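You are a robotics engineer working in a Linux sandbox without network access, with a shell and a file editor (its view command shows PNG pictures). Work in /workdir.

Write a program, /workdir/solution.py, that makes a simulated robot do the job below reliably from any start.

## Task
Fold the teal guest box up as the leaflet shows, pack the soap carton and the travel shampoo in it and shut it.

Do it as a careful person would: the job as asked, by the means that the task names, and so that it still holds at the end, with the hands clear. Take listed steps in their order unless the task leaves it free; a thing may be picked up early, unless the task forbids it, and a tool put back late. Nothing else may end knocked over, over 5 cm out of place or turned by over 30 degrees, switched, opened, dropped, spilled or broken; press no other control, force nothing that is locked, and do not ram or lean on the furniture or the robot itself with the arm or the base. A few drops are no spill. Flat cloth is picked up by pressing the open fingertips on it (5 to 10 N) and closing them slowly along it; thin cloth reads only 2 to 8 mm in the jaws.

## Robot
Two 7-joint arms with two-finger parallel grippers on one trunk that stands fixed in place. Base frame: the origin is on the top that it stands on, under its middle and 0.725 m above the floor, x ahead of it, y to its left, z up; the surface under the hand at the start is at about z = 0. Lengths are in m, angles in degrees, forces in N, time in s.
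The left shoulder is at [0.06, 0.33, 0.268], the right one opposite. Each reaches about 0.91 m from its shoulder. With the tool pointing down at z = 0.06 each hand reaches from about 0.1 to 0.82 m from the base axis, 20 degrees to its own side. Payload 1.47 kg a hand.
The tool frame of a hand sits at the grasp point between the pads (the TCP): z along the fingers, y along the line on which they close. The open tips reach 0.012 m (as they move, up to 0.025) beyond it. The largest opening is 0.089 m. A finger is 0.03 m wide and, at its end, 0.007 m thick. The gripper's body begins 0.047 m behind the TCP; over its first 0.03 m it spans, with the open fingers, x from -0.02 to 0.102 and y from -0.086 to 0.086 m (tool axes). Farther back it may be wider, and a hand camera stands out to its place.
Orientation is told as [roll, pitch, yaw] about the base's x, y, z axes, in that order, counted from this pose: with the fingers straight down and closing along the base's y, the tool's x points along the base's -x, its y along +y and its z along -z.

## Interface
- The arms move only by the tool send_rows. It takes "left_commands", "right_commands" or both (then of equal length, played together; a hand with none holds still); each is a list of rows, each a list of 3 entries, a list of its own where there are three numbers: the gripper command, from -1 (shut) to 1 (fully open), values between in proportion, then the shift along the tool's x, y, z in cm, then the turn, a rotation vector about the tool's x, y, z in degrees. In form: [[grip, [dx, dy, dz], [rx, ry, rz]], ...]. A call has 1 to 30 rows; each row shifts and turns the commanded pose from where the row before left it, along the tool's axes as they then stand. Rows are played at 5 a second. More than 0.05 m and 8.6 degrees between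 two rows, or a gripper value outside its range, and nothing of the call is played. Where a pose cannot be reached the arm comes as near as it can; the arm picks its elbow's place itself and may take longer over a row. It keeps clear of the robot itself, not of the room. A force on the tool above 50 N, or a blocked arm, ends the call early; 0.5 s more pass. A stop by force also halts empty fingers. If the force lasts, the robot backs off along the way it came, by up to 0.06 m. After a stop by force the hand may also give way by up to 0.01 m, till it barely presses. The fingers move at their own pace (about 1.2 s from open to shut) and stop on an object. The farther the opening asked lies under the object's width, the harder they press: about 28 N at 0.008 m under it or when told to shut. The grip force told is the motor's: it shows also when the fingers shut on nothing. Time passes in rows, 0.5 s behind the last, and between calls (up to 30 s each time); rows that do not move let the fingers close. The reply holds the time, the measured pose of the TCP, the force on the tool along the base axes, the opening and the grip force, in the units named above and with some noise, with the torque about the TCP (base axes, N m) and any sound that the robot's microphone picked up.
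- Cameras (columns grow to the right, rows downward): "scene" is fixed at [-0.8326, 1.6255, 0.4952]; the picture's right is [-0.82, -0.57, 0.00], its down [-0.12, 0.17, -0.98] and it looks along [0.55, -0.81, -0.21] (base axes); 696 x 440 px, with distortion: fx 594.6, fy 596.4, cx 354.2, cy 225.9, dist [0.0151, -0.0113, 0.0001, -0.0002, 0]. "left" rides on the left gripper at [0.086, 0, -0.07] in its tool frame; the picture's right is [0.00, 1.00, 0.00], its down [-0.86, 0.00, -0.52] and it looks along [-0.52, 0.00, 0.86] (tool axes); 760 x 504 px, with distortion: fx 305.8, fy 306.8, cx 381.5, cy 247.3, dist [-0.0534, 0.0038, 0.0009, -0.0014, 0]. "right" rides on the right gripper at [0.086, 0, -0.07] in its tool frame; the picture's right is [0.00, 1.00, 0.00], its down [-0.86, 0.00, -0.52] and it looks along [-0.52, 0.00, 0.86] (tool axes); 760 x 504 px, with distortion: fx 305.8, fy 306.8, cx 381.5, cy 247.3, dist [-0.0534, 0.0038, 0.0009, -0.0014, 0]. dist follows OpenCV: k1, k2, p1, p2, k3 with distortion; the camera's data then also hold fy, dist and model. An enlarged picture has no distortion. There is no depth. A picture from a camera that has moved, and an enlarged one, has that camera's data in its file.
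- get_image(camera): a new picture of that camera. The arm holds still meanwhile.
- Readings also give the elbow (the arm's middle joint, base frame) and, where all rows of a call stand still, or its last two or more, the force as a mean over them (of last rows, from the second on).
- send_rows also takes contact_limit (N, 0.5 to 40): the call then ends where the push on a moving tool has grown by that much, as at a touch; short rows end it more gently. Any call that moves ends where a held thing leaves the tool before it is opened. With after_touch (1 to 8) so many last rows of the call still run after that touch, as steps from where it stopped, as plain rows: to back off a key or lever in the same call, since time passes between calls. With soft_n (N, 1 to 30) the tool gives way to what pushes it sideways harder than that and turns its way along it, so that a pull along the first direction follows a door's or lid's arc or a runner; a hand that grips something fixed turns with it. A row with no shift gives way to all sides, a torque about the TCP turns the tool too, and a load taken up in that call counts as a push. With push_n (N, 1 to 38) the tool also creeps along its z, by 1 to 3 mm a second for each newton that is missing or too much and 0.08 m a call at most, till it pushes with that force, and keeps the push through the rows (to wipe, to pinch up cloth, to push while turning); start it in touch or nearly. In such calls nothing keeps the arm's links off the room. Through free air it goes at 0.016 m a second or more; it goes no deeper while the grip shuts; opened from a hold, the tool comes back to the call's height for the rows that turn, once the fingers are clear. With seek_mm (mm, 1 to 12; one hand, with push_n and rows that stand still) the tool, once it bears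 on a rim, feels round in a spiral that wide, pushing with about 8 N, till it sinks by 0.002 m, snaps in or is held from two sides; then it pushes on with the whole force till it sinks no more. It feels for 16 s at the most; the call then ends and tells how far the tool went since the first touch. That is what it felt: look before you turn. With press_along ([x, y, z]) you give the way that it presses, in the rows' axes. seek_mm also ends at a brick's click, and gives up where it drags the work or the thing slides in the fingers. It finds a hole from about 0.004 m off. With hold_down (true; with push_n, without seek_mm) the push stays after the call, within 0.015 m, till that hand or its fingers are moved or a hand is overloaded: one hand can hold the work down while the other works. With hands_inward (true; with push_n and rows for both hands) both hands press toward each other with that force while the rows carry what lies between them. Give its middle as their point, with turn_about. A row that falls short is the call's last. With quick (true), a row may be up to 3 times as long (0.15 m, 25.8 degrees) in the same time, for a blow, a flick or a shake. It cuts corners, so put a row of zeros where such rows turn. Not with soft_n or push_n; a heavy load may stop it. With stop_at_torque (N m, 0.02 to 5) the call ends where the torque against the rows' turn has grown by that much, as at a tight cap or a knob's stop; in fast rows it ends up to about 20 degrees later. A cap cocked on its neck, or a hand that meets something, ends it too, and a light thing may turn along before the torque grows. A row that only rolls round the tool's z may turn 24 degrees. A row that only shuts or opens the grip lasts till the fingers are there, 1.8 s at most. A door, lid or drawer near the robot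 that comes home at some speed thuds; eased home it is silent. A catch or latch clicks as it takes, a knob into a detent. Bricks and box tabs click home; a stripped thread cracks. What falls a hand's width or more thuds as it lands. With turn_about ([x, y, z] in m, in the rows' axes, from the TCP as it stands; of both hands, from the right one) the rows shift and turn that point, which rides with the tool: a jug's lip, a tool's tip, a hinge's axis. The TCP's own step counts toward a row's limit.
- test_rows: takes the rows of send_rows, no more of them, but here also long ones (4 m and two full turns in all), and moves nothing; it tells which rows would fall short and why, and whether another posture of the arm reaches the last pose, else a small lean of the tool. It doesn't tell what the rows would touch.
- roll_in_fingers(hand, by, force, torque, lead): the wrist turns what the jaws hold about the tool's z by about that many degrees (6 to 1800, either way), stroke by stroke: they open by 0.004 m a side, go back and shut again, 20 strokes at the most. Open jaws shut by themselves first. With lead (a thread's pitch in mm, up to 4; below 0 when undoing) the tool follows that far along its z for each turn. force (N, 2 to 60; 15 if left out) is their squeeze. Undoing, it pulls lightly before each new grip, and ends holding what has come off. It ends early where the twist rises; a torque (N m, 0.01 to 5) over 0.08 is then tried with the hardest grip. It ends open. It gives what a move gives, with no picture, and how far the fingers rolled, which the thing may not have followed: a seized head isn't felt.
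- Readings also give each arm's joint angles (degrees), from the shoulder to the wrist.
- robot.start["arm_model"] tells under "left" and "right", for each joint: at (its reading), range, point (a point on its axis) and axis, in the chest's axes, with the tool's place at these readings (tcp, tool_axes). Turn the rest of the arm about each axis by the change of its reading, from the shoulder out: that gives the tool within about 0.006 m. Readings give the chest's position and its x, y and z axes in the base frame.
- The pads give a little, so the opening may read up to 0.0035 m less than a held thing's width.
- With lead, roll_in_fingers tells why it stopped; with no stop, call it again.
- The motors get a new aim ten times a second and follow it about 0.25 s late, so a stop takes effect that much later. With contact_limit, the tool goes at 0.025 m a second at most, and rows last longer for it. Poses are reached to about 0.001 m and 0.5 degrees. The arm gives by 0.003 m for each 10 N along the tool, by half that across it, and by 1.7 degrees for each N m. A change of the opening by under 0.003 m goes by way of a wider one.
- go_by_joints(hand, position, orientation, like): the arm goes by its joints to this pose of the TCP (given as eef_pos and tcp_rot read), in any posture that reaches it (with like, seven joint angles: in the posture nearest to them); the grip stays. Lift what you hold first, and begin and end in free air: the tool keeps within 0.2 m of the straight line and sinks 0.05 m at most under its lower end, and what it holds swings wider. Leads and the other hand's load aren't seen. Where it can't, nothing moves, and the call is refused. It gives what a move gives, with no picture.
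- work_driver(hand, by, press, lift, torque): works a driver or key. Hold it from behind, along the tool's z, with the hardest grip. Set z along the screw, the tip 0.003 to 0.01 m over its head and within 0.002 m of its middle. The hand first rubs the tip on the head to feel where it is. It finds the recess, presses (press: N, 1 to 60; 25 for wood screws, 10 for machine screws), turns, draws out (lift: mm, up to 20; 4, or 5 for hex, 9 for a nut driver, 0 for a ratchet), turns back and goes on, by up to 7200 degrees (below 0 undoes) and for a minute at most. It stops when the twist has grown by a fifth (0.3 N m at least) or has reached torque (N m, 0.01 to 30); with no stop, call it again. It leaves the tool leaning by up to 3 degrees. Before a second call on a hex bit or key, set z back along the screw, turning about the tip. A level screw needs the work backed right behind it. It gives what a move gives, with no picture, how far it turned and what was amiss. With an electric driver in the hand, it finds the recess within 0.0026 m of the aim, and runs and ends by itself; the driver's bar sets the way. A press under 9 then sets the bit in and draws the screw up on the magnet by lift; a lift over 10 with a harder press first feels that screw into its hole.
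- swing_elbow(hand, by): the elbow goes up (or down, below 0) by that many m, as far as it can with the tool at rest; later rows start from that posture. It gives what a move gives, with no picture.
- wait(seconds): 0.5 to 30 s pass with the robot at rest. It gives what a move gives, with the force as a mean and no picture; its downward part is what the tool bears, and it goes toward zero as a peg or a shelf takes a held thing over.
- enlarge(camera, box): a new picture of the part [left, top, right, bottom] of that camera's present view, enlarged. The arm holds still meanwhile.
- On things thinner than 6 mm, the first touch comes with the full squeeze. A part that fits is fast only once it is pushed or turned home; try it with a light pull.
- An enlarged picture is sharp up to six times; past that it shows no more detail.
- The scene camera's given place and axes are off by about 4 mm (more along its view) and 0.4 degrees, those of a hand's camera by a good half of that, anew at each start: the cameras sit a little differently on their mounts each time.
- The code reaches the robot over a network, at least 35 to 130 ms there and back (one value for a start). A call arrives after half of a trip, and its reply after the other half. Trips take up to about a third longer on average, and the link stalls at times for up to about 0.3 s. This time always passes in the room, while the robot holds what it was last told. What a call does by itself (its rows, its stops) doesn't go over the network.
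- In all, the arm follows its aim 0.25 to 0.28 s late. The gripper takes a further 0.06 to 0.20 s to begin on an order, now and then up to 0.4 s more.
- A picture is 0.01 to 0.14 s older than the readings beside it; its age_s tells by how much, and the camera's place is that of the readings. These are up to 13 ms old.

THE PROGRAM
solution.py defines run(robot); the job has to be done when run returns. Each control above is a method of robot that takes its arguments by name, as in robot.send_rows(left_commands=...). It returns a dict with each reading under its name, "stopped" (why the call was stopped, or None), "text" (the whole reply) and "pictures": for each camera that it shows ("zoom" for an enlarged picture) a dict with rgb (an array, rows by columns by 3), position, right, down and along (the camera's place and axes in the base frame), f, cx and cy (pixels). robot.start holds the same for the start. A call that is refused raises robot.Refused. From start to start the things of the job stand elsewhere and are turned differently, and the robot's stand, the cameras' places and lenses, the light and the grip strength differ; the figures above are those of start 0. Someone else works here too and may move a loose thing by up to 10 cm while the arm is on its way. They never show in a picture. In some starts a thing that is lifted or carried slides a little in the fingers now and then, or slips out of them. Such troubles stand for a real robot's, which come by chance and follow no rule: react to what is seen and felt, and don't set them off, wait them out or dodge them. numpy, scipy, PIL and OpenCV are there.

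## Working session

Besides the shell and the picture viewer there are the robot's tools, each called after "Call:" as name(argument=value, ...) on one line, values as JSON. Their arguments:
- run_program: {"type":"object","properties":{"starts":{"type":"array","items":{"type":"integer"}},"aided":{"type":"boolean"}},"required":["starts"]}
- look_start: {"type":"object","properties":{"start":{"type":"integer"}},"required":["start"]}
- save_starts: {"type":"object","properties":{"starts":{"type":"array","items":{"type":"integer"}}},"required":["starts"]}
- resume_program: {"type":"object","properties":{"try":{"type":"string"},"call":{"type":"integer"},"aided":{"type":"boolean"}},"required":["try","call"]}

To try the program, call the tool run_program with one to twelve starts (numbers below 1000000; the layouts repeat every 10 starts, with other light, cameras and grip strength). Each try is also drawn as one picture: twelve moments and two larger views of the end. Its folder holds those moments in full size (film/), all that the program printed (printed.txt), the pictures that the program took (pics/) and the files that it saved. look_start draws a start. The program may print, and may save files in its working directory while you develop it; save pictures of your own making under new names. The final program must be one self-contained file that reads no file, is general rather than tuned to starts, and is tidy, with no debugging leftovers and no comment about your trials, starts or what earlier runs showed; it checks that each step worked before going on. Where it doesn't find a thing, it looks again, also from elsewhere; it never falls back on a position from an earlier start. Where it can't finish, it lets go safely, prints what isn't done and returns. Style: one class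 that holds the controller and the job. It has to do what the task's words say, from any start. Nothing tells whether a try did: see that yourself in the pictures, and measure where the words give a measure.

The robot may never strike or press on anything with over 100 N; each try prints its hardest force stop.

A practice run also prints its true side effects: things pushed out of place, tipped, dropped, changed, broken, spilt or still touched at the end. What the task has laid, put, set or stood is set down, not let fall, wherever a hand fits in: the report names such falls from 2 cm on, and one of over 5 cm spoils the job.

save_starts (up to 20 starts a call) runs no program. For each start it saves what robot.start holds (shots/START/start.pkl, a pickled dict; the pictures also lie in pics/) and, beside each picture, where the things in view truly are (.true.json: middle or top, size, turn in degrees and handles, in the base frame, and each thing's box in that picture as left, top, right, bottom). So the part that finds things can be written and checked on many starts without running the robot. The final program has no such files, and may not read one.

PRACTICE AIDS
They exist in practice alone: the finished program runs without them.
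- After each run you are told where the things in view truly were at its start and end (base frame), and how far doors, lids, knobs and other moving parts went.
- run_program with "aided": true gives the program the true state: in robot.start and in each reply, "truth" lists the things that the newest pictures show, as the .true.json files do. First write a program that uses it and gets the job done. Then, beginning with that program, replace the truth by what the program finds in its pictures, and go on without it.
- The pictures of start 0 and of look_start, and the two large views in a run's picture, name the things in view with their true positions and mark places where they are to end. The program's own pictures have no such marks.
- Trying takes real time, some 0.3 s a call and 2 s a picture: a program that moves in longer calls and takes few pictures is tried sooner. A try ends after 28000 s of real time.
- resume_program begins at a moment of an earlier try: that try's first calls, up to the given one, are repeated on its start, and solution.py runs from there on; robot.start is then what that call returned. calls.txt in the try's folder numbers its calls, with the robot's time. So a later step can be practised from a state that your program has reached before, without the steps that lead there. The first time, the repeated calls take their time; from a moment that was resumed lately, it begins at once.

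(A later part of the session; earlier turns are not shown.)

```bash
cd /workdir/dev; cat src/40_flat.py
```

```text
    # ------------------------------------------------------------------ creasing the flat blank

    def drag(self, shift):
        """One stroke with open fingertips pressed on the blank, which follows them only part of the way."""
        spots, plans = self.flat_spots(), []
        for share in (1.0, 0.7, 0.4):
            stroke = share * unit(shift) * min(np.linalg.norm(shift) / DRAG_FOLLOWS, 0.17)
            for hand in HANDS:
                axes = tool(SIDE[hand] * Y + X)
                stays_on = np.all([self.on_flat_card(spots + slip * stroke + across * axes[:, 1])
                                   for slip in (0, 1 - DRAG_FOLLOWS) for across in (-0.04, 0.04)], axis=0)
                ease = np.minimum(self.ease(hand, spots), self.ease(hand, spots + stroke))
                off_middle = np.linalg.norm(spots - self.at(0, 50), axis=1)
                merit = np.minimum(ease, 0.01) + 0.02 * share - 0.03 * off_middle + stays_on
                plans.append((merit.max(), hand, Pose(spots[merit.argmax()] + Z * 0.01, axes, OPEN), stroke))
        _, hand, start, stroke = max(plans, key=lambda plan: plan[0])
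        self.make_room(hand, start.tip, start.tip + stroke)
        self.travel(hand, lifted(start, 0.09), 0.08, then=[start, start._replace(tip=start.tip + stroke)])
        self.check_box(hand)
        self.move(hand, start)
        self.touch_down(hand)
        self.move(hand, self.shifted(hand, -Z * 0.005), self.shifted(hand, stroke - Z * 0.005), speed=0.025)
        self.centre = self.centre + DRAG_FOLLOWS * stroke
        self.rise(hand, 0.1)
        self.confirm(hand)

    def crease(self, name):
        """A point under the crease of a flap that lies on the table, the way out, and the flap's length."""
        panel = BLANK[name]
        out = self.axes @ panel.out
        beside_notch = (-20 if out[1] > 0 else 20) * (name == "front")
        return (self.at(panel.crease[0] + beside_notch, panel.crease[1]), out,
                np.max((panel.outline - panel.crease) @ panel.out) / 1000)

    def levering_spots(self, name):
        """The hand that levers a flap up, where it starts, and the spots in line where the other may hold."""
        crease, out, length = self.crease(name)
        hand = "left" if out[1] > 0 else "right"
        behind = [0.205] if kind(name) == "inner" else [0.15, 0.11, 0.07]
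        return hand, crease + out * (length + FINGER / 2 + 0.006), crease - np.outer(behind, out)

    def first_handle(self):
        """The flap that is easiest to raise as a handle, and the shift of the blank that this needs, if any."""
        steps = np.arange(-0.4, 0.401, 0.01)
        shifts = np.array([(x, y, 0.0) for x in steps for y in steps])
        lengths, plans = np.linalg.norm(shifts, axis=1), []
        front = self.centre[0] + (self.corners() @ self.axes.T)[:, 0].max()
        for name in ("front", ("back ear", 1), ("back ear", -1)):
            if name == "front" and abs(wrap(heading(self.axes[:, 0]) - 90)) > 75:
                continue
            hand, start, held = self.levering_spots(name)
            ease = np.minimum.reduce([self.ease(hand, start + shifts), self.ease(hand, self.crease(name)[0] + shifts),
                                      self.ease(OTHER[hand], held[-1] + shifts),
                                      max(FRONT_LIMIT, front) - front - shifts[:, 0] + 0.01])
            merit = np.minimum(ease, 0.02) - 0.06 * lengths + 0.02 * (name == "front")
            near_enough = ease[lengths.argmin()] > min(ease[merit.argmax()] - 0.015, -0.003)
            plans.append((merit.max(), name, None if near_enough else shifts[merit.argmax()]))
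        return max(plans, key=lambda plan: plan[0])[1:]

    def holding_spot(self, name):
        hand, _, held = self.levering_spots(name)
        held = held[self.on_flat_card(held)]
        return held[np.minimum(self.ease(OTHER[hand], held), 0.0).argmax()]

    def pin_for(self, name):
        holder, spot = OTHER[self.levering_spots(name)[0]], self.holding_spot(name)
        if self.holder != holder or np.linalg.norm(self.aim[holder].tip - spot) > 0.01:
            self.hold_down(holder, spot, tool(X if kind(name) == "inner" else SIDE[holder] * Y))

    def pusher_poses(self, name, places):
        """The pushing hand with its fingertips' inner edge at each (reach from the crease, height)."""
        crease, out, _ = self.crease(name)
        hand, start, _ = self.levering_spots(name)
        along = np.cross(Z, out)
        away = along * np.sign(np.dot(along, start - self.shoulder(hand)))
        upright = turn(np.cross(Z, away), np.clip(-400 * self.ease(hand, start), 0, 12)) @ tool(out)
        holder, poses = np.dot(crease - self.holding_spot(name), out), []
        for reach, height in places:
            most = 28 if reach >= 0 else min(28, max(0, heading([-reach, height]) - 4))
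            axes = turn(along, np.clip((0.13 - holder - reach - FINGER / 2) / 0.0017, 0, most)) @ upright
            poses.append(Pose(crease + out * reach + Z * height + axes[:, 0] * FINGER / 2, axes, 0.0))
        return poses

    def pushing_path(self, name, angle):
        """Where the pusher starts, and its way under a lifted flap and over with it to `angle`."""
        length = self.crease(name)[2]
        radius, half = length - 0.02, CARD / 2000
        angles = np.linspace(90, angle, 2 + int((angle - 90) / 10))
        poses = self.pusher_poses(name, [(length + 0.006, 0.006), (length * cosd(35), 0.012),
                                         (length * cosd(62), length * sind(62) - 0.009)]
                                  + [(radius * cosd(a) + half * sind(a), radius * sind(a) + half * (1 - cosd(a)))
                                     for a in angles])
        if name == "front":
            aside = SIDE[self.levering_spots(name)[0]] * 0.098 * self.axes[:, 0]
            poses[4:] = [pose._replace(tip=pose.tip + aside) for pose in poses[4:]]
        return poses[0], poses[1:]

    def lever(self, hand, name):
        """Presses the fingertips against a flat flap's cut edge and swings it up by friction."""
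        _, out, length = self.crease(name)
        self.touch_down(hand, floor=-0.002)
        if self.press_against(hand, -out, 0.022):
            radius = length - PRELOAD
            arc = self.pusher_poses(name, [(radius * cosd(a), radius * sind(a)) for a in np.r_[0:20:1.5, 20:65:3]])
            offset = self.aim[hand].tip - arc[0].tip
            self.play({hand: [pose._replace(tip=pose.tip + offset) for pose in arc[1:]]})
            self.move(hand, *self.pusher_poses(name, [(length * 0.8, length), (length + 0.01, length * 0.7)]), speed=0.1)
        self.rise(hand, 0.03)

    def fold_flap(self, name, angle):
        """Shut fingers lift a flap off the table, get under it and push it over; the other hand holds the blank."""
        hand, start, _ = self.levering_spots(name)
        length = self.crease(name)[2]
        outside, over = self.pushing_path(name, angle)
        self.make_room(hand, start)
        self.travel(hand, lifted(outside, 0.07), 0.07, then=[outside, *over])
        self.check_box(hand)
        outside, over = self.pushing_path(name, angle)
        self.pin_for(name)
        self.move(hand, outside)
        if self.folds[name] < 12:
            self.lever(hand, name)
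            self.move(hand, outside, speed=0.1)
        if not self.move(hand, *over, over[-1], over[-1], speed=0.05):
            self.peek('pushed', OTHER[hand])  #dbg
            self.move(hand, *over[-2:1:-1], speed=0.08)
        self.move(hand, *self.pusher_poses(name, [(length * 0.8, length * 0.8)]), lifted(outside, 0.07), speed=0.12)
        self.true_up(hand)
        self.folds[name] = springs_back_to(name, angle)
        if name == "front":
            self.folds.update({("front ear", side): -20.0 for side in (1, -1)})
        self.confirm(hand)

    def stays_up(self, name):
        return self.folds[name] >= CREASES[kind(name)].least

    def crease_once(self, name, fold):
        """Creases a flap with `fold(name, angle)`; if it then rests a little too low, the next try goes farther."""
        fold(name, self.crease_angles[name])
        lacking = CREASES[kind(name)].least - self.folds[name]
        if 0 < lacking < 20:
            self.crease_angles[name] = min(self.crease_angles[name] + (lacking + 4) / SPRING, 179)

    def crease_till_it_stays(self, name, fold, x):
        """Creases a flap, with the blank's middle at `x`, till it rests high enough."""
        def step():
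            if self.stands_at(x):
                self.crease_once(name, fold)
            else:
                self.carry("front", x)

        self.repeat(step, lambda: self.stays_up(name), f"the {kind(name)} flap does not stay up", tries=9)

    def pinch(self, hand, pose, then=(), gap=0.05):
        """Comes down along the fingers over a standing flap and shuts on it."""
        above = Pose(pose.tip - pose.axes[:, 2] * 0.06, pose.axes, gap)
        self.travel(hand, above, max(0.08, above.tip[2]), then=[pose, *then])
        self.check_box(hand)
        self.move(hand, pose._replace(gap=gap), speed=0.1)
        self.grip_card(hand)

    def grip_card(self, hand):
        self.set_gap(hand, 0.0)
        if self.width(hand) < 0.0008:
            raise Failed("the fingers missed the card")
        if self.force(hand)[2] > 3:
            self.move(hand, self.shifted(hand, min(self.force(hand)[2] * 0.0003, 0.005) * Z))

    def let_go(self, hand, gap=0.035, flap=None):
        """Opens and draws back. An upright `flap` is first led back towards its resting angle."""
        if flap:
            self.move(hand, self.swung(self.aim[hand], flap, self.resting_lean(flap)), spin=25)
        self.set_gap(hand, gap)
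        self.move(hand, self.shifted(hand, -self.aim[hand].axes[:, 2] * 0.06), speed=0.12)

    def resting_lean(self, name):
        return np.clip(self.folds[name] - 90, -25, 0)

    def carried_poses(self, grasp, centre, yaw):
        """The hand's poses that slide the blank to a new place, keeping it behind the table's front."""
        corners, swing = self.corners(), wrap(yaw - heading(self.axes[:, 0]))
        tip, axes = self.axes.T @ (grasp.tip - self.centre), self.axes.T @ grasp.axes
        options = []
        for by in (swing, swing - 360 * np.sign(swing)):
            end = centre + turn(Z, yaw) @ tip
            poses = []
            for share in np.linspace(0, 1, 3 + int(abs(by) / 10))[1:]:
                frame = turn(Z, yaw - by * (1 - share))
                middle = (1 - share) * self.at(0, 70) + share * (centre + turn(Z, yaw) @ Y * 0.07)
                place = middle + frame @ (tip - Y * 0.07)
                place[0] -= max(0.0, place[0] + ((corners - tip) @ frame.T)[:, 0].max() - FRONT_LIMIT) * (share < 1)
                poses.append(Pose(place + Z * 0.001, frame @ axes, 0.0))
            options.append(poses[:-1] + [poses[-1]._replace(tip=end + Z * 0.001)])
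        return options

    def handle_grasps(self, name):
        if name == "front":
            places, along = [self.at(u, -HALF_V, 29) for u in (-55, 0, 55)], self.axes[:, 0]
        else:
            places, along = [self.at(name[1] * 88.5, 85, 25)], self.axes[:, 1]
        return [(hand, Pose(place, tool(camera), 0.0)) for hand in HANDS for place in places for camera in (along, -along)]

    def carry(self, name, x):
        """Takes a raised flap in the fingers and slides the blank by it to `x`, the lid towards the robot."""
        centre, plans = np.array([x, self.work_y, 0.0]), []
        for hand in HANDS:
            self.rise(hand, 0.08)
        for hand, grasp in self.handle_grasps(name):
            for poses in self.carried_poses(grasp, centre, 90):
                poses = [self.swung(grasp, name, self.resting_lean(name)), grasp] + poses
                merit = self.ease(hand, [pose.tip for pose in poses]).min()
                if merit > -0.05 and len(poses) < 26:
                    merit = min(merit, -self.best_posture(hand, poses)[0])
                else:
                    merit -= 1
                plans.append((min(merit, 0.01) - 0.0003 * len(poses), hand, poses))
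        merit, hand, poses = max(plans, key=lambda plan: plan[0])
        self.log('   <carry', hand, merit, len(poses))  #dbg
        self.make_room(hand, *[pose.tip for pose in poses])
        self.pinch(hand, poses[0], poses[1:], gap=0.06)
        raised = self.aim[hand].tip[2] - poses[0].tip[2]
        self.move(hand, *[lifted(pose, raised) for pose in poses[1:]], lifted(poses[-1], raised - 0.001), speed=0.08, spin=25)
        self.set_frame(centre, 90)
        self.let_go(hand, 0.05, name if name == "front" else None)
        self.confirm(hand)

    def stands_at(self, x, within=0.012):
        return (np.linalg.norm(self.centre[:2] - [x, self.work_y]) < within
                and abs(wrap(heading(self.axes[:, 0]) - 90)) < 300 * within)

    def raise_a_handle(self):
        """One step towards a creased front wall: drag the blank, raise a flap, or turn the blank by one."""
        for ear in (("back ear", 1), ("back ear", -1)):
            if self.folds[ear] > 40 and self.folds["front"] < 12 and not self.stands_at(FLAT_WORK, 0.025):
                return self.carry(ear, FLAT_WORK)
        name, shift = self.first_handle()
        if shift is not None and not self.stands_at(FLAT_WORK, 0.025):
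            return self.drag(shift)
        if name == "front" or self.stands_at(FLAT_WORK, 0.025):
            return self.crease_once("front", self.fold_flap)
        self.fold_flap(name, 108)

    def crease_front_wall(self):
        self.repeat(self.raise_a_handle, lambda: self.stays_up("front"), "the front wall could not be raised", tries=16)

    def bring_to(self, x, within=0.012):
        self.repeat(lambda: self.carry("front", x), lambda: self.stands_at(x, within), "the box could not be slid into place")

    def front_grasp(self, side):
        return Pose(self.at(side * 60, -HALF_V, 29), tool(side * self.axes[:, 0]), 0.0)

    def sweep_front_ear(self, name, angle):
        """One hand holds the front wall upright while the other creases its ear right round against it."""
        side, poses = name[1], []
        hand, holder = HANDS[side < 0], HANDS[side > 0]
        upright, lean = self.front_grasp(-side), self.resting_lean("front")
        self.make_room(holder, upright.tip)
        self.pinch(holder, self.swung(upright, "front", lean), [upright])
        self.move(holder, self.swung(self.aim[holder], "front", -lean), spin=25)
        for reached in np.linspace(min(self.folds[name], 70) - 15, angle, 16):
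            along, normal = np.array([cosd(reached), sind(reached)]), np.array([sind(reached), -cosd(reached)])
            u, v = np.array([88.5, -HALF_V]) + 27 * along + stand_off(normal) * normal
            poses.append(Pose(self.at(side * u, v, 20), tool(side * self.axes[:, 0]), 0.0))
        back = [pose for pose in poses[-2::-1] if np.dot(pose.tip - self.at(side * 112, 0), side * self.axes[:, 0]) < 0]
        back.append(Pose(self.at(side * 128, -38, 20), poses[0].axes, 0.0))
        self.travel(hand, poses[0], 0.08, then=poses + back)
        self.move(hand, *poses[1:], speed=0.06)
        self.peek('swept', hand)  #dbg
        self.move(hand, *back, speed=0.06)
        self.rise(hand, 0.08)
        self.folds[name] = springs_back_to(name, angle)
        if self.folds["front ear", -side] > 60:
            self.move(holder, self.shifted(holder, X * (BOX_WORK - self.centre[0])), speed=0.06)
            self.centre = np.r_[BOX_WORK, self.centre[1:]]
        self.let_go(holder, 0.04, "front")
        self.confirm(holder)

    def crease_front_ears(self):
        for side in (1, -1):
            self.crease_till_it_stays(("front ear", side), self.sweep_front_ear, FRONT_WORK)

    def inner_grasp(self, side, reach, outer, height, tilt=0.0, gap=0.0):
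        """A pose along a standing inner wall, `height` above the point `reach` up the outer wall at the angle `outer`."""
        axes = turn(self.axes[:, 1], -side * tilt) @ tool(-self.axes[:, 1])
        foot = self.at(side * (HALF_U + reach * cosd(outer)), 0, CARD / 2 + reach * sind(outer))
        return Pose(foot - axes[:, 2] * height / 1000, axes, gap)

    def crease_rim(self, side):
        """Raises a side flap, clamps its inner wall and the narrow rim together, and bends them down at the rim."""
        hand, top, loose = HANDS[side < 0], 89, 0.008
        start = self.folds["outer", side] * (self.folds["outer", side] > 8)
        taking = [(63, start, 14, 0, OPEN), (63, start, 14, 0, 0.04), (63, start, 14)]
        raising = [(62.7, outer, np.interp(outer, [5, 60], [14, 10.5])) for outer in np.linspace(start + 5, top, 12)]
        clamping = [(62.7, top, 10.5, 0, loose)] * 2 + [(WALL, top, -4, 0, loose)] * 2 + [(WALL, top, -4)] * 4
        bending = [(WALL, top + (5 - top) * share, 5.5 * share - 4, 15 * share) for share in np.linspace(0, 1, 13)]
        leaving = [(WALL, 14, 1.5, 7), (WALL, 24, 1.5)] + [(WALL, 24, 1.5, 0, 0.05)] * 2 + [(WALL, 24, 80, 0, 0.05)]
        taking, raising, clamping, bending, leaving = ([self.inner_grasp(side, *station) for station in stations]
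                                                       for stations in (taking, raising, clamping, bending, leaving))
        taking[0] = taking[0]._replace(tip=taking[0].tip + side * self.axes[:, 0] * 0.012 * cosd(self.side_angle(side)))
        if self.locked:
            self.press_rim(self.locked[0])
        else:
            self.pin_for(("inner", side))
        self.travel(hand, taking[0], taking[0].tip[2] + 0.075, then=raising + bending)
        self.move(hand, *taking[1:], speed=0.05)
        self.grip_card(hand)
        self.move(hand, *raising, speed=0.04)
        self.peek('raised', hand)  #dbg
        if self.move(hand, *clamping, speed=0.03) or self.width(hand) > 0.005:
            self.set_gap(hand, 0.04)
            raise Failed("the fingers caught on the rim")
        self.peek('clamped', hand)  #dbg
        self.move(hand, *bending[1:], bending[-1], speed=0.03, spin=20)
        self.peek('bent', hand)  #dbg
        self.move(hand, *leaving, speed=0.06)
        self.folds.update({("outer", side): 25.0, ("rim", side): 48.0, ("inner", side): 17.0})
        self.confirm(hand)

    def side_angle(self, side):
        """The inner wall's angle to the table."""
        return sum(self.folds[part, side] for part in ("outer", "rim", "inner"))

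    def crease_rim_till_it_stays(self, side, anew=False):
        if anew:
            self.crease_rim(side)
        self.repeat(lambda: self.crease_rim(side), lambda: self.folds["outer", side] > 15 and self.side_angle(side) > 74,
                    "a side wall's rim could not be creased")

    def crease_side_flaps(self):
        for side in (1, -1):
            for flap in ("back ear", "inner"):
                self.crease_till_it_stays((flap, side), self.fold_flap, BOX_WORK)
            self.crease_rim_till_it_stays(side)
```

```bash
cd /workdir; ls runs | tail -30; grep -n "outer up\|shut:\|pulled\|MISHAP" runs/044_start304/log.txt | cut -c1-250
```

```text
041_start106
041_start107
041_start108
041_start109
041_start117
041_start127
043_start200
043_start201
043_start202
043_start203
043_start204
043_start205
043_start206
043_start207
043_start208
043_start209
043_start211
043_start219
044_start300
044_start301
044_start302
044_start303
044_start304
044_start305
044_start306
044_start307
044_start308
044_start309
044_start319
044_start329
97:   <47> MISHAP the left arm finds no way
192:   <92> MISHAP a finger came down on the shampoo
203:   <101> MISHAP the right arm finds no way
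524:   <360> outer up: box=[0.293, 0.023, 0.001] yaw=89.0 tilt=0 BW=89 LBE=91 LFE=87 LIW=15 LOW=24 LWT=48 RBE=89 RFE=89 RIW=14 ROW=88 RWT=45
529:   <365> shut: box=[0.292, 0.023, 0.001] yaw=89.0 tilt=0 BW=89 LBE=91 LFE=87 LIW=15 LOW=24 LWT=48 RBE=90 RFE=90 RIW=119 ROW=90 RWT=61
531:   <367> pulled: box=[0.292, 0.022, 0.001] yaw=89.0 tilt=0 BW=89 LBE=91 LFE=87 LIW=15 LOW=24 LWT=48 RBE=90 RFE=90 RIW=115 ROW=90 RWT=65
536:   <370> MISHAP the box does not look as it should
572:   <397> MISHAP the box does not look as it should
623:   <434> MISHAP the box does not look as it should
669:   <468> MISHAP the fingers missed the card
695:   <486> MISHAP the fingers missed the card
```

```bash
cd /workdir; cat dev/src/90_dbg.py; cat dev/src/60_items.py
```

```text
    # ---- dev only
    def dbg_init(self):
        import time, pickle
        np.set_printoptions(precision=4, suppress=True, linewidth=200)
        self.t0 = time.time(); self.shots = []; self.truth = {}; self.verbose = True
        self.scene = self.robot.start.get('pictures', {}).get('scene'); self.press = ''; self.fresh = set()
        job = self
        class Count:
            def __init__(s, r): s.r = r; s.start = r.start; s.Refused = r.Refused; s.n = 0
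            def __getattr__(s, k):
                f = getattr(s.r, k)
                def g(**kw):
                    s.n += 1; r = f(**kw); job.note(r)
                    if k == 'get_image' and not FAKE: job.save_look(r, kw['camera'])
                    return r
                return g
        self.robot = Count(self.robot); self.note(self.robot.start)
    def note(self, r):
        for t in r.get('truth', []): self.truth[t['name'].replace('teal guest box ', '')] = t
        if 'clock' not in r: return
        for l in r.get('text', '').split('\n'):
            if l.startswith('hardest press') and l != self.press: self.press = l; print('!!!!', l)
    def dbg_row(self, paths, options):
        import time, sys
        f = sys._getframe(1); names = []
        while f and len(names) < 3:
            if f.f_code.co_name not in ('play', 'move', '<lambda>', 'run'): names.append(f.f_code.co_name)
            f = f.f_back
            if f and f.f_code.co_name == 'run': break
        for h in paths:
            m = self.measured(h, self.aim[h].gap); e = 1000 * (m.tip - self.aim[h].tip)
            ea = np.degrees(np.linalg.norm(Rotation.from_matrix(m.axes.T @ self.aim[h].axes).as_rotvec()))
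            loc = '' if self.centre is None else np.round(1000 * self.axes.T @ (m.tip - self.centre), 1)
            c = self.crowding(h, self.joints(h))
            o = OTHER[h]; fo = self.force(o); fo = f" O={fo.round().astype(int)}" if len(paths) == 1 and np.linalg.norm(fo) > 2.5 else ''
            self.log(f"[{self.robot.n} {self.reply['clock']:.0f}s] {'<'.join(names)} {h[0]} p={m.tip.round(3)} b={loc} e={e.round(1)}/{ea:.0f} F={self.reply[h+'_ft_force']} w={1000*self.width(h):.1f}" + fo
                  + (f" CROWD{c.argmax()}={c.max():.3f}" if c.max() > 0.004 and c.argmax() < 9 else '') + f" j={self.joints(h).round().astype(int)}" , (self.reply['stopped'] or '').replace('the force on the tool changed by as much as was asked', 'touch').split(';')[0].split('(the read')[0][11:90],
                  *[l for l in self.reply['text'].split('\n') if any(w in l for w in ('sound', 'short', 'heard', 'click'))])
    def log(self, *a):
        t = ' '.join(str(x) for x in a)
        with open('log.txt', 'a') as f: f.write(t + '\n')
        if '<test' not in t and ('blocked' in t or 'short' in t or 'its limit' in t or 'click' in t): print(t[:50], t[-70:])
    def true_state(self):
        K = self.truth; t = K['teal guest box']
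        names = {'front wall': 'front', 'back wall': 'back', 'lid': 'lid', 'tuck flap': 'tuck'}
        for w, s in (('left', -1), ('right', 1)):
            for a, b in (('front ear',) * 2, ('back ear',) * 2, ('outer wall', 'outer'), ('wall top', 'rim'), ('inner wall', 'inner'), ('lid wing', 'wing')): names[w + ' ' + a] = (b, s)
        return t, {k: K[n]['now'] for n, k in names.items() if n in self.fresh and n in K}
    def dbg_state(self, tag):
        nm = lambda k: k[:2].upper() if isinstance(k, str) else ''.join(w[0] for w in k[0].split()) + '+-'[k[1] < 0]
        if self.centre is None: return self.log(f'   ({self.robot.n}) {tag} no box')
        if 'teal guest box' not in self.truth:
            return self.log(f'   ({self.robot.n}) {tag} at {self.place().round(3)}', ' '.join(f'{nm(k)}={v:.0f}' for k, v in self.folds.items() if abs(v) > 3), self.lost or '')
        t, F = self.true_state(); e = 1000 * self.axes.T @ (self.centre - t['centre'])
        its = [f"{k}:{(1000 * (v.centre - self.truth[n]['centre']))[:2].round().astype(int)}" for k, n in (('soap', 'soap carton'), ('shampoo', 'travel shampoo')) for v in [self.items.get(k)] if v and n in self.fresh and n in self.truth and tag == 'survey']
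        self.log(f"   ({self.robot.n}) {tag} err {e[0]:.1f} {e[1]:.1f} {wrap(self.place()[2] - t['yaw']):.1f}", ' '.join(f'{nm(k)}{self.folds[k] - v:+.0f}' for k, v in F.items() if abs(self.folds[k] - v) > 4.5), *its, self.lost or '')
    def dbg_look(self, found, n, in_view):
        self.dbg_state(f"{'ok' if found >= max(18, GOOD_FIT * n) else 'REJ'} {found}/{n}({in_view})")
    def peek(self, tag, cam):
        if PEEK and tag in PEEK: self.listen(self.robot.get_image(camera=cam))
    def save_look(self, r, cam):
        import pickle, os, sys
        f = sys._getframe(2); tag = f.f_locals['tag'] if f.f_code.co_name == 'peek' else ''
        while not tag or tag.endswith('<'):
            f = f.f_back; n = f.f_code.co_name
            if n in ('confirm', '<listcomp>'): continue
            tag += n + '<' * (n in ('check_box', 'check_item', 'overview'))
        c = dict(r['pictures'][cam]); rgb = c.pop('rgb'); self.fresh = {t['name'].replace('teal guest box ', '') for t in r.get('truth', [])}
        os.makedirs('looks', exist_ok=True)
        cv2.imwrite(f'looks/{self.robot.n:03d}.png', rgb[..., ::-1], [cv2.IMWRITE_PNG_COMPRESSION, 1])
        pickle.dump(dict(tag=tag, hand=cam, cam=c, truth=r.get('truth'), known=dict(self.truth), centre=self.centre, axes=self.axes, folds=dict(self.folds), last_seen=dict(self.last_seen), mounts=dict(self.mounts),
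                         locked=list(self.locked), items={k: tuple(v) for k, v in self.items.items()}, poses={h: tuple(self.measured(h)) for h in HANDS}, joints={h: self.joints(h) for h in HANDS}), open(f'looks/{self.robot.n:03d}.pkl', 'wb'))
        self.angles(r, tag)
    def angles(self, r, tag=''):
        o = []
        for t in sorted(r.get('truth', []), key=lambda t: t['name']):
            n = t['name'].split()
            if 'now' in t and abs(t['now']) > 1.5: o.append(''.join(w[0] for w in n[3:]).upper() + ('g' if n[-1] == 'wing' else '') + f"={t['now']:.0f}")
            if t['name'] == 'teal guest box': o.insert(0, f"box={t['centre']} yaw={t['yaw']} tilt={t['tilt']}")
        self.log(f'   <{self.robot.n}> {tag}:', ' '.join(o))
    # ------------------------------------------------------------------ soap and shampoo

    def item_grasp(self, name, camera, lean):
        """A grasp across an item's width with the camera over one end, the hand leaning towards an end."""
        centre, yaw, (_, width, height) = self.items[name]
        along = turn(Z, yaw) @ X
        tip = centre + along * 0.02 * np.sign(lean) * (abs(lean) >= 30)
        tip[2] = (0.011 if lean == 0 else 0.003 + FINGER / 2 * abs(sind(lean))) + max(height - 0.024, 0.0) / 2
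        return Pose(tip, turn(np.cross(Z, along), lean) @ tool(camera * along), width + 0.026)

    def easiest_grasp(self, name):
        """The hand, and the camera's end and the lean as `item_grasp` takes them."""
        ways = [(hand, camera, lean) for hand in HANDS for camera in (1, -1) for lean in (0, 15, -15, 30, -30, 42, -42, 52, -52)]
        across = {hand: np.linalg.norm((self.items[name].centre - self.shoulder(hand))[:2]) for hand in HANDS}
        plans = []
        for way in sorted(ways, key=lambda way: abs(way[2]) + 100 * across[way[0]] + 100 * ((name, way) in self.no_good)):
            hand, grasp = way[0], self.item_grasp(name, *way[1:])
            poses = [drawn_back(grasp, 0.08), grasp]
            merit = min(0.7 - across[hand], *(self.body_clearance(pose) - 0.012 for pose in poses))
            if merit > -0.015:
                merit = min(merit, 0.004 - self.best_posture(hand, poses)[0])
            else:
                merit -= 1
            if merit > -0.03:
                self.make_room(hand, grasp.tip)
                merit -= 0.5 * (not all(self.reachable(hand, pose) for pose in poses))
            self.log('   <way', name, way, round(merit, 3))  #dbg
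            plans.append((merit - 0.05 * ((name, way) in self.no_good), way))
            if plans[-1][0] > 0:
                break
        return max(plans)[1]

    def pick(self, name):
        """Lifts an item. Returns the grip on it."""
        self.lost.add(name)
        hand, camera, lean = self.easiest_grasp(name)
        grasp, width = self.item_grasp(name, camera, lean), self.items[name].size[1]
        self.log('   <pick', name, hand, camera, lean)  #dbg
        self.make_room(hand, grasp.tip)
        try:
            self.travel(hand, drawn_back(grasp, 0.08), 0.1, then=[grasp])
        except Failed:
            self.no_good.append((name, (hand, camera, lean)))
            raise
        self.check_item(hand, name)
        grasp = self.item_grasp(name, camera, lean)
        self.move(hand, drawn_back(grasp, 0.045), speed=0.08)
        if self.move(hand, grasp, speed=0.025, contact_limit=10) and self.aim[hand].tip[2] > grasp.tip[2] + 0.005:
            raise Failed(f"a finger came down on the {name}")
        self.set_gap(hand, width - 0.01)
        if not width - 0.005 < self.width(hand) < width + 0.005:
            self.set_gap(hand, grasp.gap)
            raise Failed(f"the fingers did not take the {name} squarely")
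        self.held = Grip(name, hand, grasp, camera, lean)
        self.move(hand, lifted(drawn_back(self.aim[hand], 0.04), 0.01), speed=0.1)
        self.check_held()
        return self.held

    def check_held(self):
        name = self.held.name
        if self.width(self.held.hand) < self.items[name].size[1] - 0.007:
            self.held = None
            raise Failed(f"the {name} has slipped from the fingers")

    def bring_over(self, pose, height):
        """Carries the held item at `height` to above where the hand's pose is `pose`."""
        hand = self.held.hand
        pose = pose._replace(gap=self.aim[hand].gap)
        self.make_room(hand, pose.tip)
        self.travel(hand, lifted(pose, height - pose.tip[2]), height, then=[pose])
        self.check_held()

    def release(self):
        """Opens the fingers, rises, and looks where the item has come to lie."""
        (name, hand, _, camera, _), self.held = self.held, None
        tip, axes, _ = self.aim[hand]
        self.items[name] = self.items[name]._replace(centre=tip, yaw=heading(camera * axes[:, 0]))
        self.set_gap(hand, self.items[name].size[1] + 0.006)
        self.rise(hand, 0.1)
        view = self.view(hand)
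        self.look(view)
        if not self.find_item([view], name):
            raise Failed(f"the {name} is not to be seen where it was put")
        self.lost.discard(name)

    def put_aside(self):
        """Sets the held item down beside the work place, where nothing else lies."""
        name, hand, grasp = self.held[:3]
        taken = [(corner, 0.07) for corner in self.centre + self.corners() @ self.axes.T]
        taken += [(spot, 0.09) for spot in self.flat_spots()]
        taken += [(self.items[other].centre, 0.14) for other in ITEMS if other != name]
        plans = []
        for y in np.arange(0.345, max(0.35, self.room[hand] - 0.1), 0.06):
            for bearing in (90, -90, 50, -50):
                x = 0.06 + np.sqrt(max(0.23 ** 2 - (y - 0.33) ** 2, 0.0)) - 0.015 * cosd(bearing)
                place = np.array([x, SIDE[hand] * y, grasp.tip[2]])
                pose = Pose(place, turn(Z, bearing - heading(grasp.axes[:, 0])) @ grasp.axes, grasp.gap)
                free = min(np.linalg.norm((place - spot)[:2]) - margin for spot, margin in taken)
                crowding = self.best_posture(hand, [lifted(pose, 0.05), pose, lifted(pose, 0.09)])[0]
                twist = abs(self.wrist_angle(hand, pose) - self.wrist_angle(hand, grasp))
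                plans.append((min(free, 0.0) - max(crowding, 0.0) - 0.02 * y - 0.005 * cosd(bearing) - 3e-5 * twist, pose))
        self.bring_over(max(plans, key=lambda plan: plan[0])[1], max(0.06, self.aim[hand].tip[2]))
        self.touch_down(hand, floor=grasp.tip[2] - 0.004, speed=0.025)
        self.release()

    def out_of_the_way(self, name):
        centre = self.items[name].centre
        return abs(centre[1]) > 0.325 and panel_at(1000 * (centre[None] - self.centre) @ self.axes)[0] < 0

    def clear_place(self):
        def move_away(name):
            self.pick(name)
            self.put_aside()

        for name in ITEMS:
            self.repeat(lambda: move_away(name), lambda: self.out_of_the_way(name), f"the {name} could not be put aside", 5)

    def place_in_box(self, name):
        """How far (mm) an item lies to the right of the box's middle, or None if it is not inside."""
        u, v, _ = 1000 * self.axes.T @ (self.items[name].centre - self.centre)
        return u if abs(u) < 70 and abs(v) < 40 else None

    def put_in_box(self):
        """Lowers the held item into the free half of the box, lengthwise between the front and the back wall."""
        name, hand, grasp, camera, _ = self.held
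        side = -np.sign(sum(self.packed.values())) or SIDE[hand]

        def over(height, slid=0.0):
            place = self.at(side * (55 - 500 * self.items[name].size[1]), 1.5 + 1000 * slid, 1000 * height)
            return Pose(place, tool(-self.axes[:, 1]), self.aim[hand].gap)

        lowest = grasp.tip[2] + CARD / 1000
        self.bring_over(over(lowest), lowest + 0.077)
        view = self.view(hand)
        self.look(view)
        self.move(hand, over(lowest + 0.07, self.slid_in_fingers(view, name, camera)), speed=0.05)
        self.touch_down(hand, floor=lowest - 0.004, speed=0.025)
        self.check_held()
        if self.measured(hand).tip[2] > lowest + 0.03:
            raise Failed(f"the {name} met the box's rim")
        self.release()

    def pack(self):
        def pack_one(name):
            if self.pick(name).lean:
                self.put_aside()
            else:
                self.put_in_box()

        for name in ITEMS:
            self.repeat(lambda: pack_one(name), lambda: self.place_in_box(name) is not None,
                        f"the {name} could not be packed", tries=7)
            self.packed[name] = self.place_in_box(name)
```

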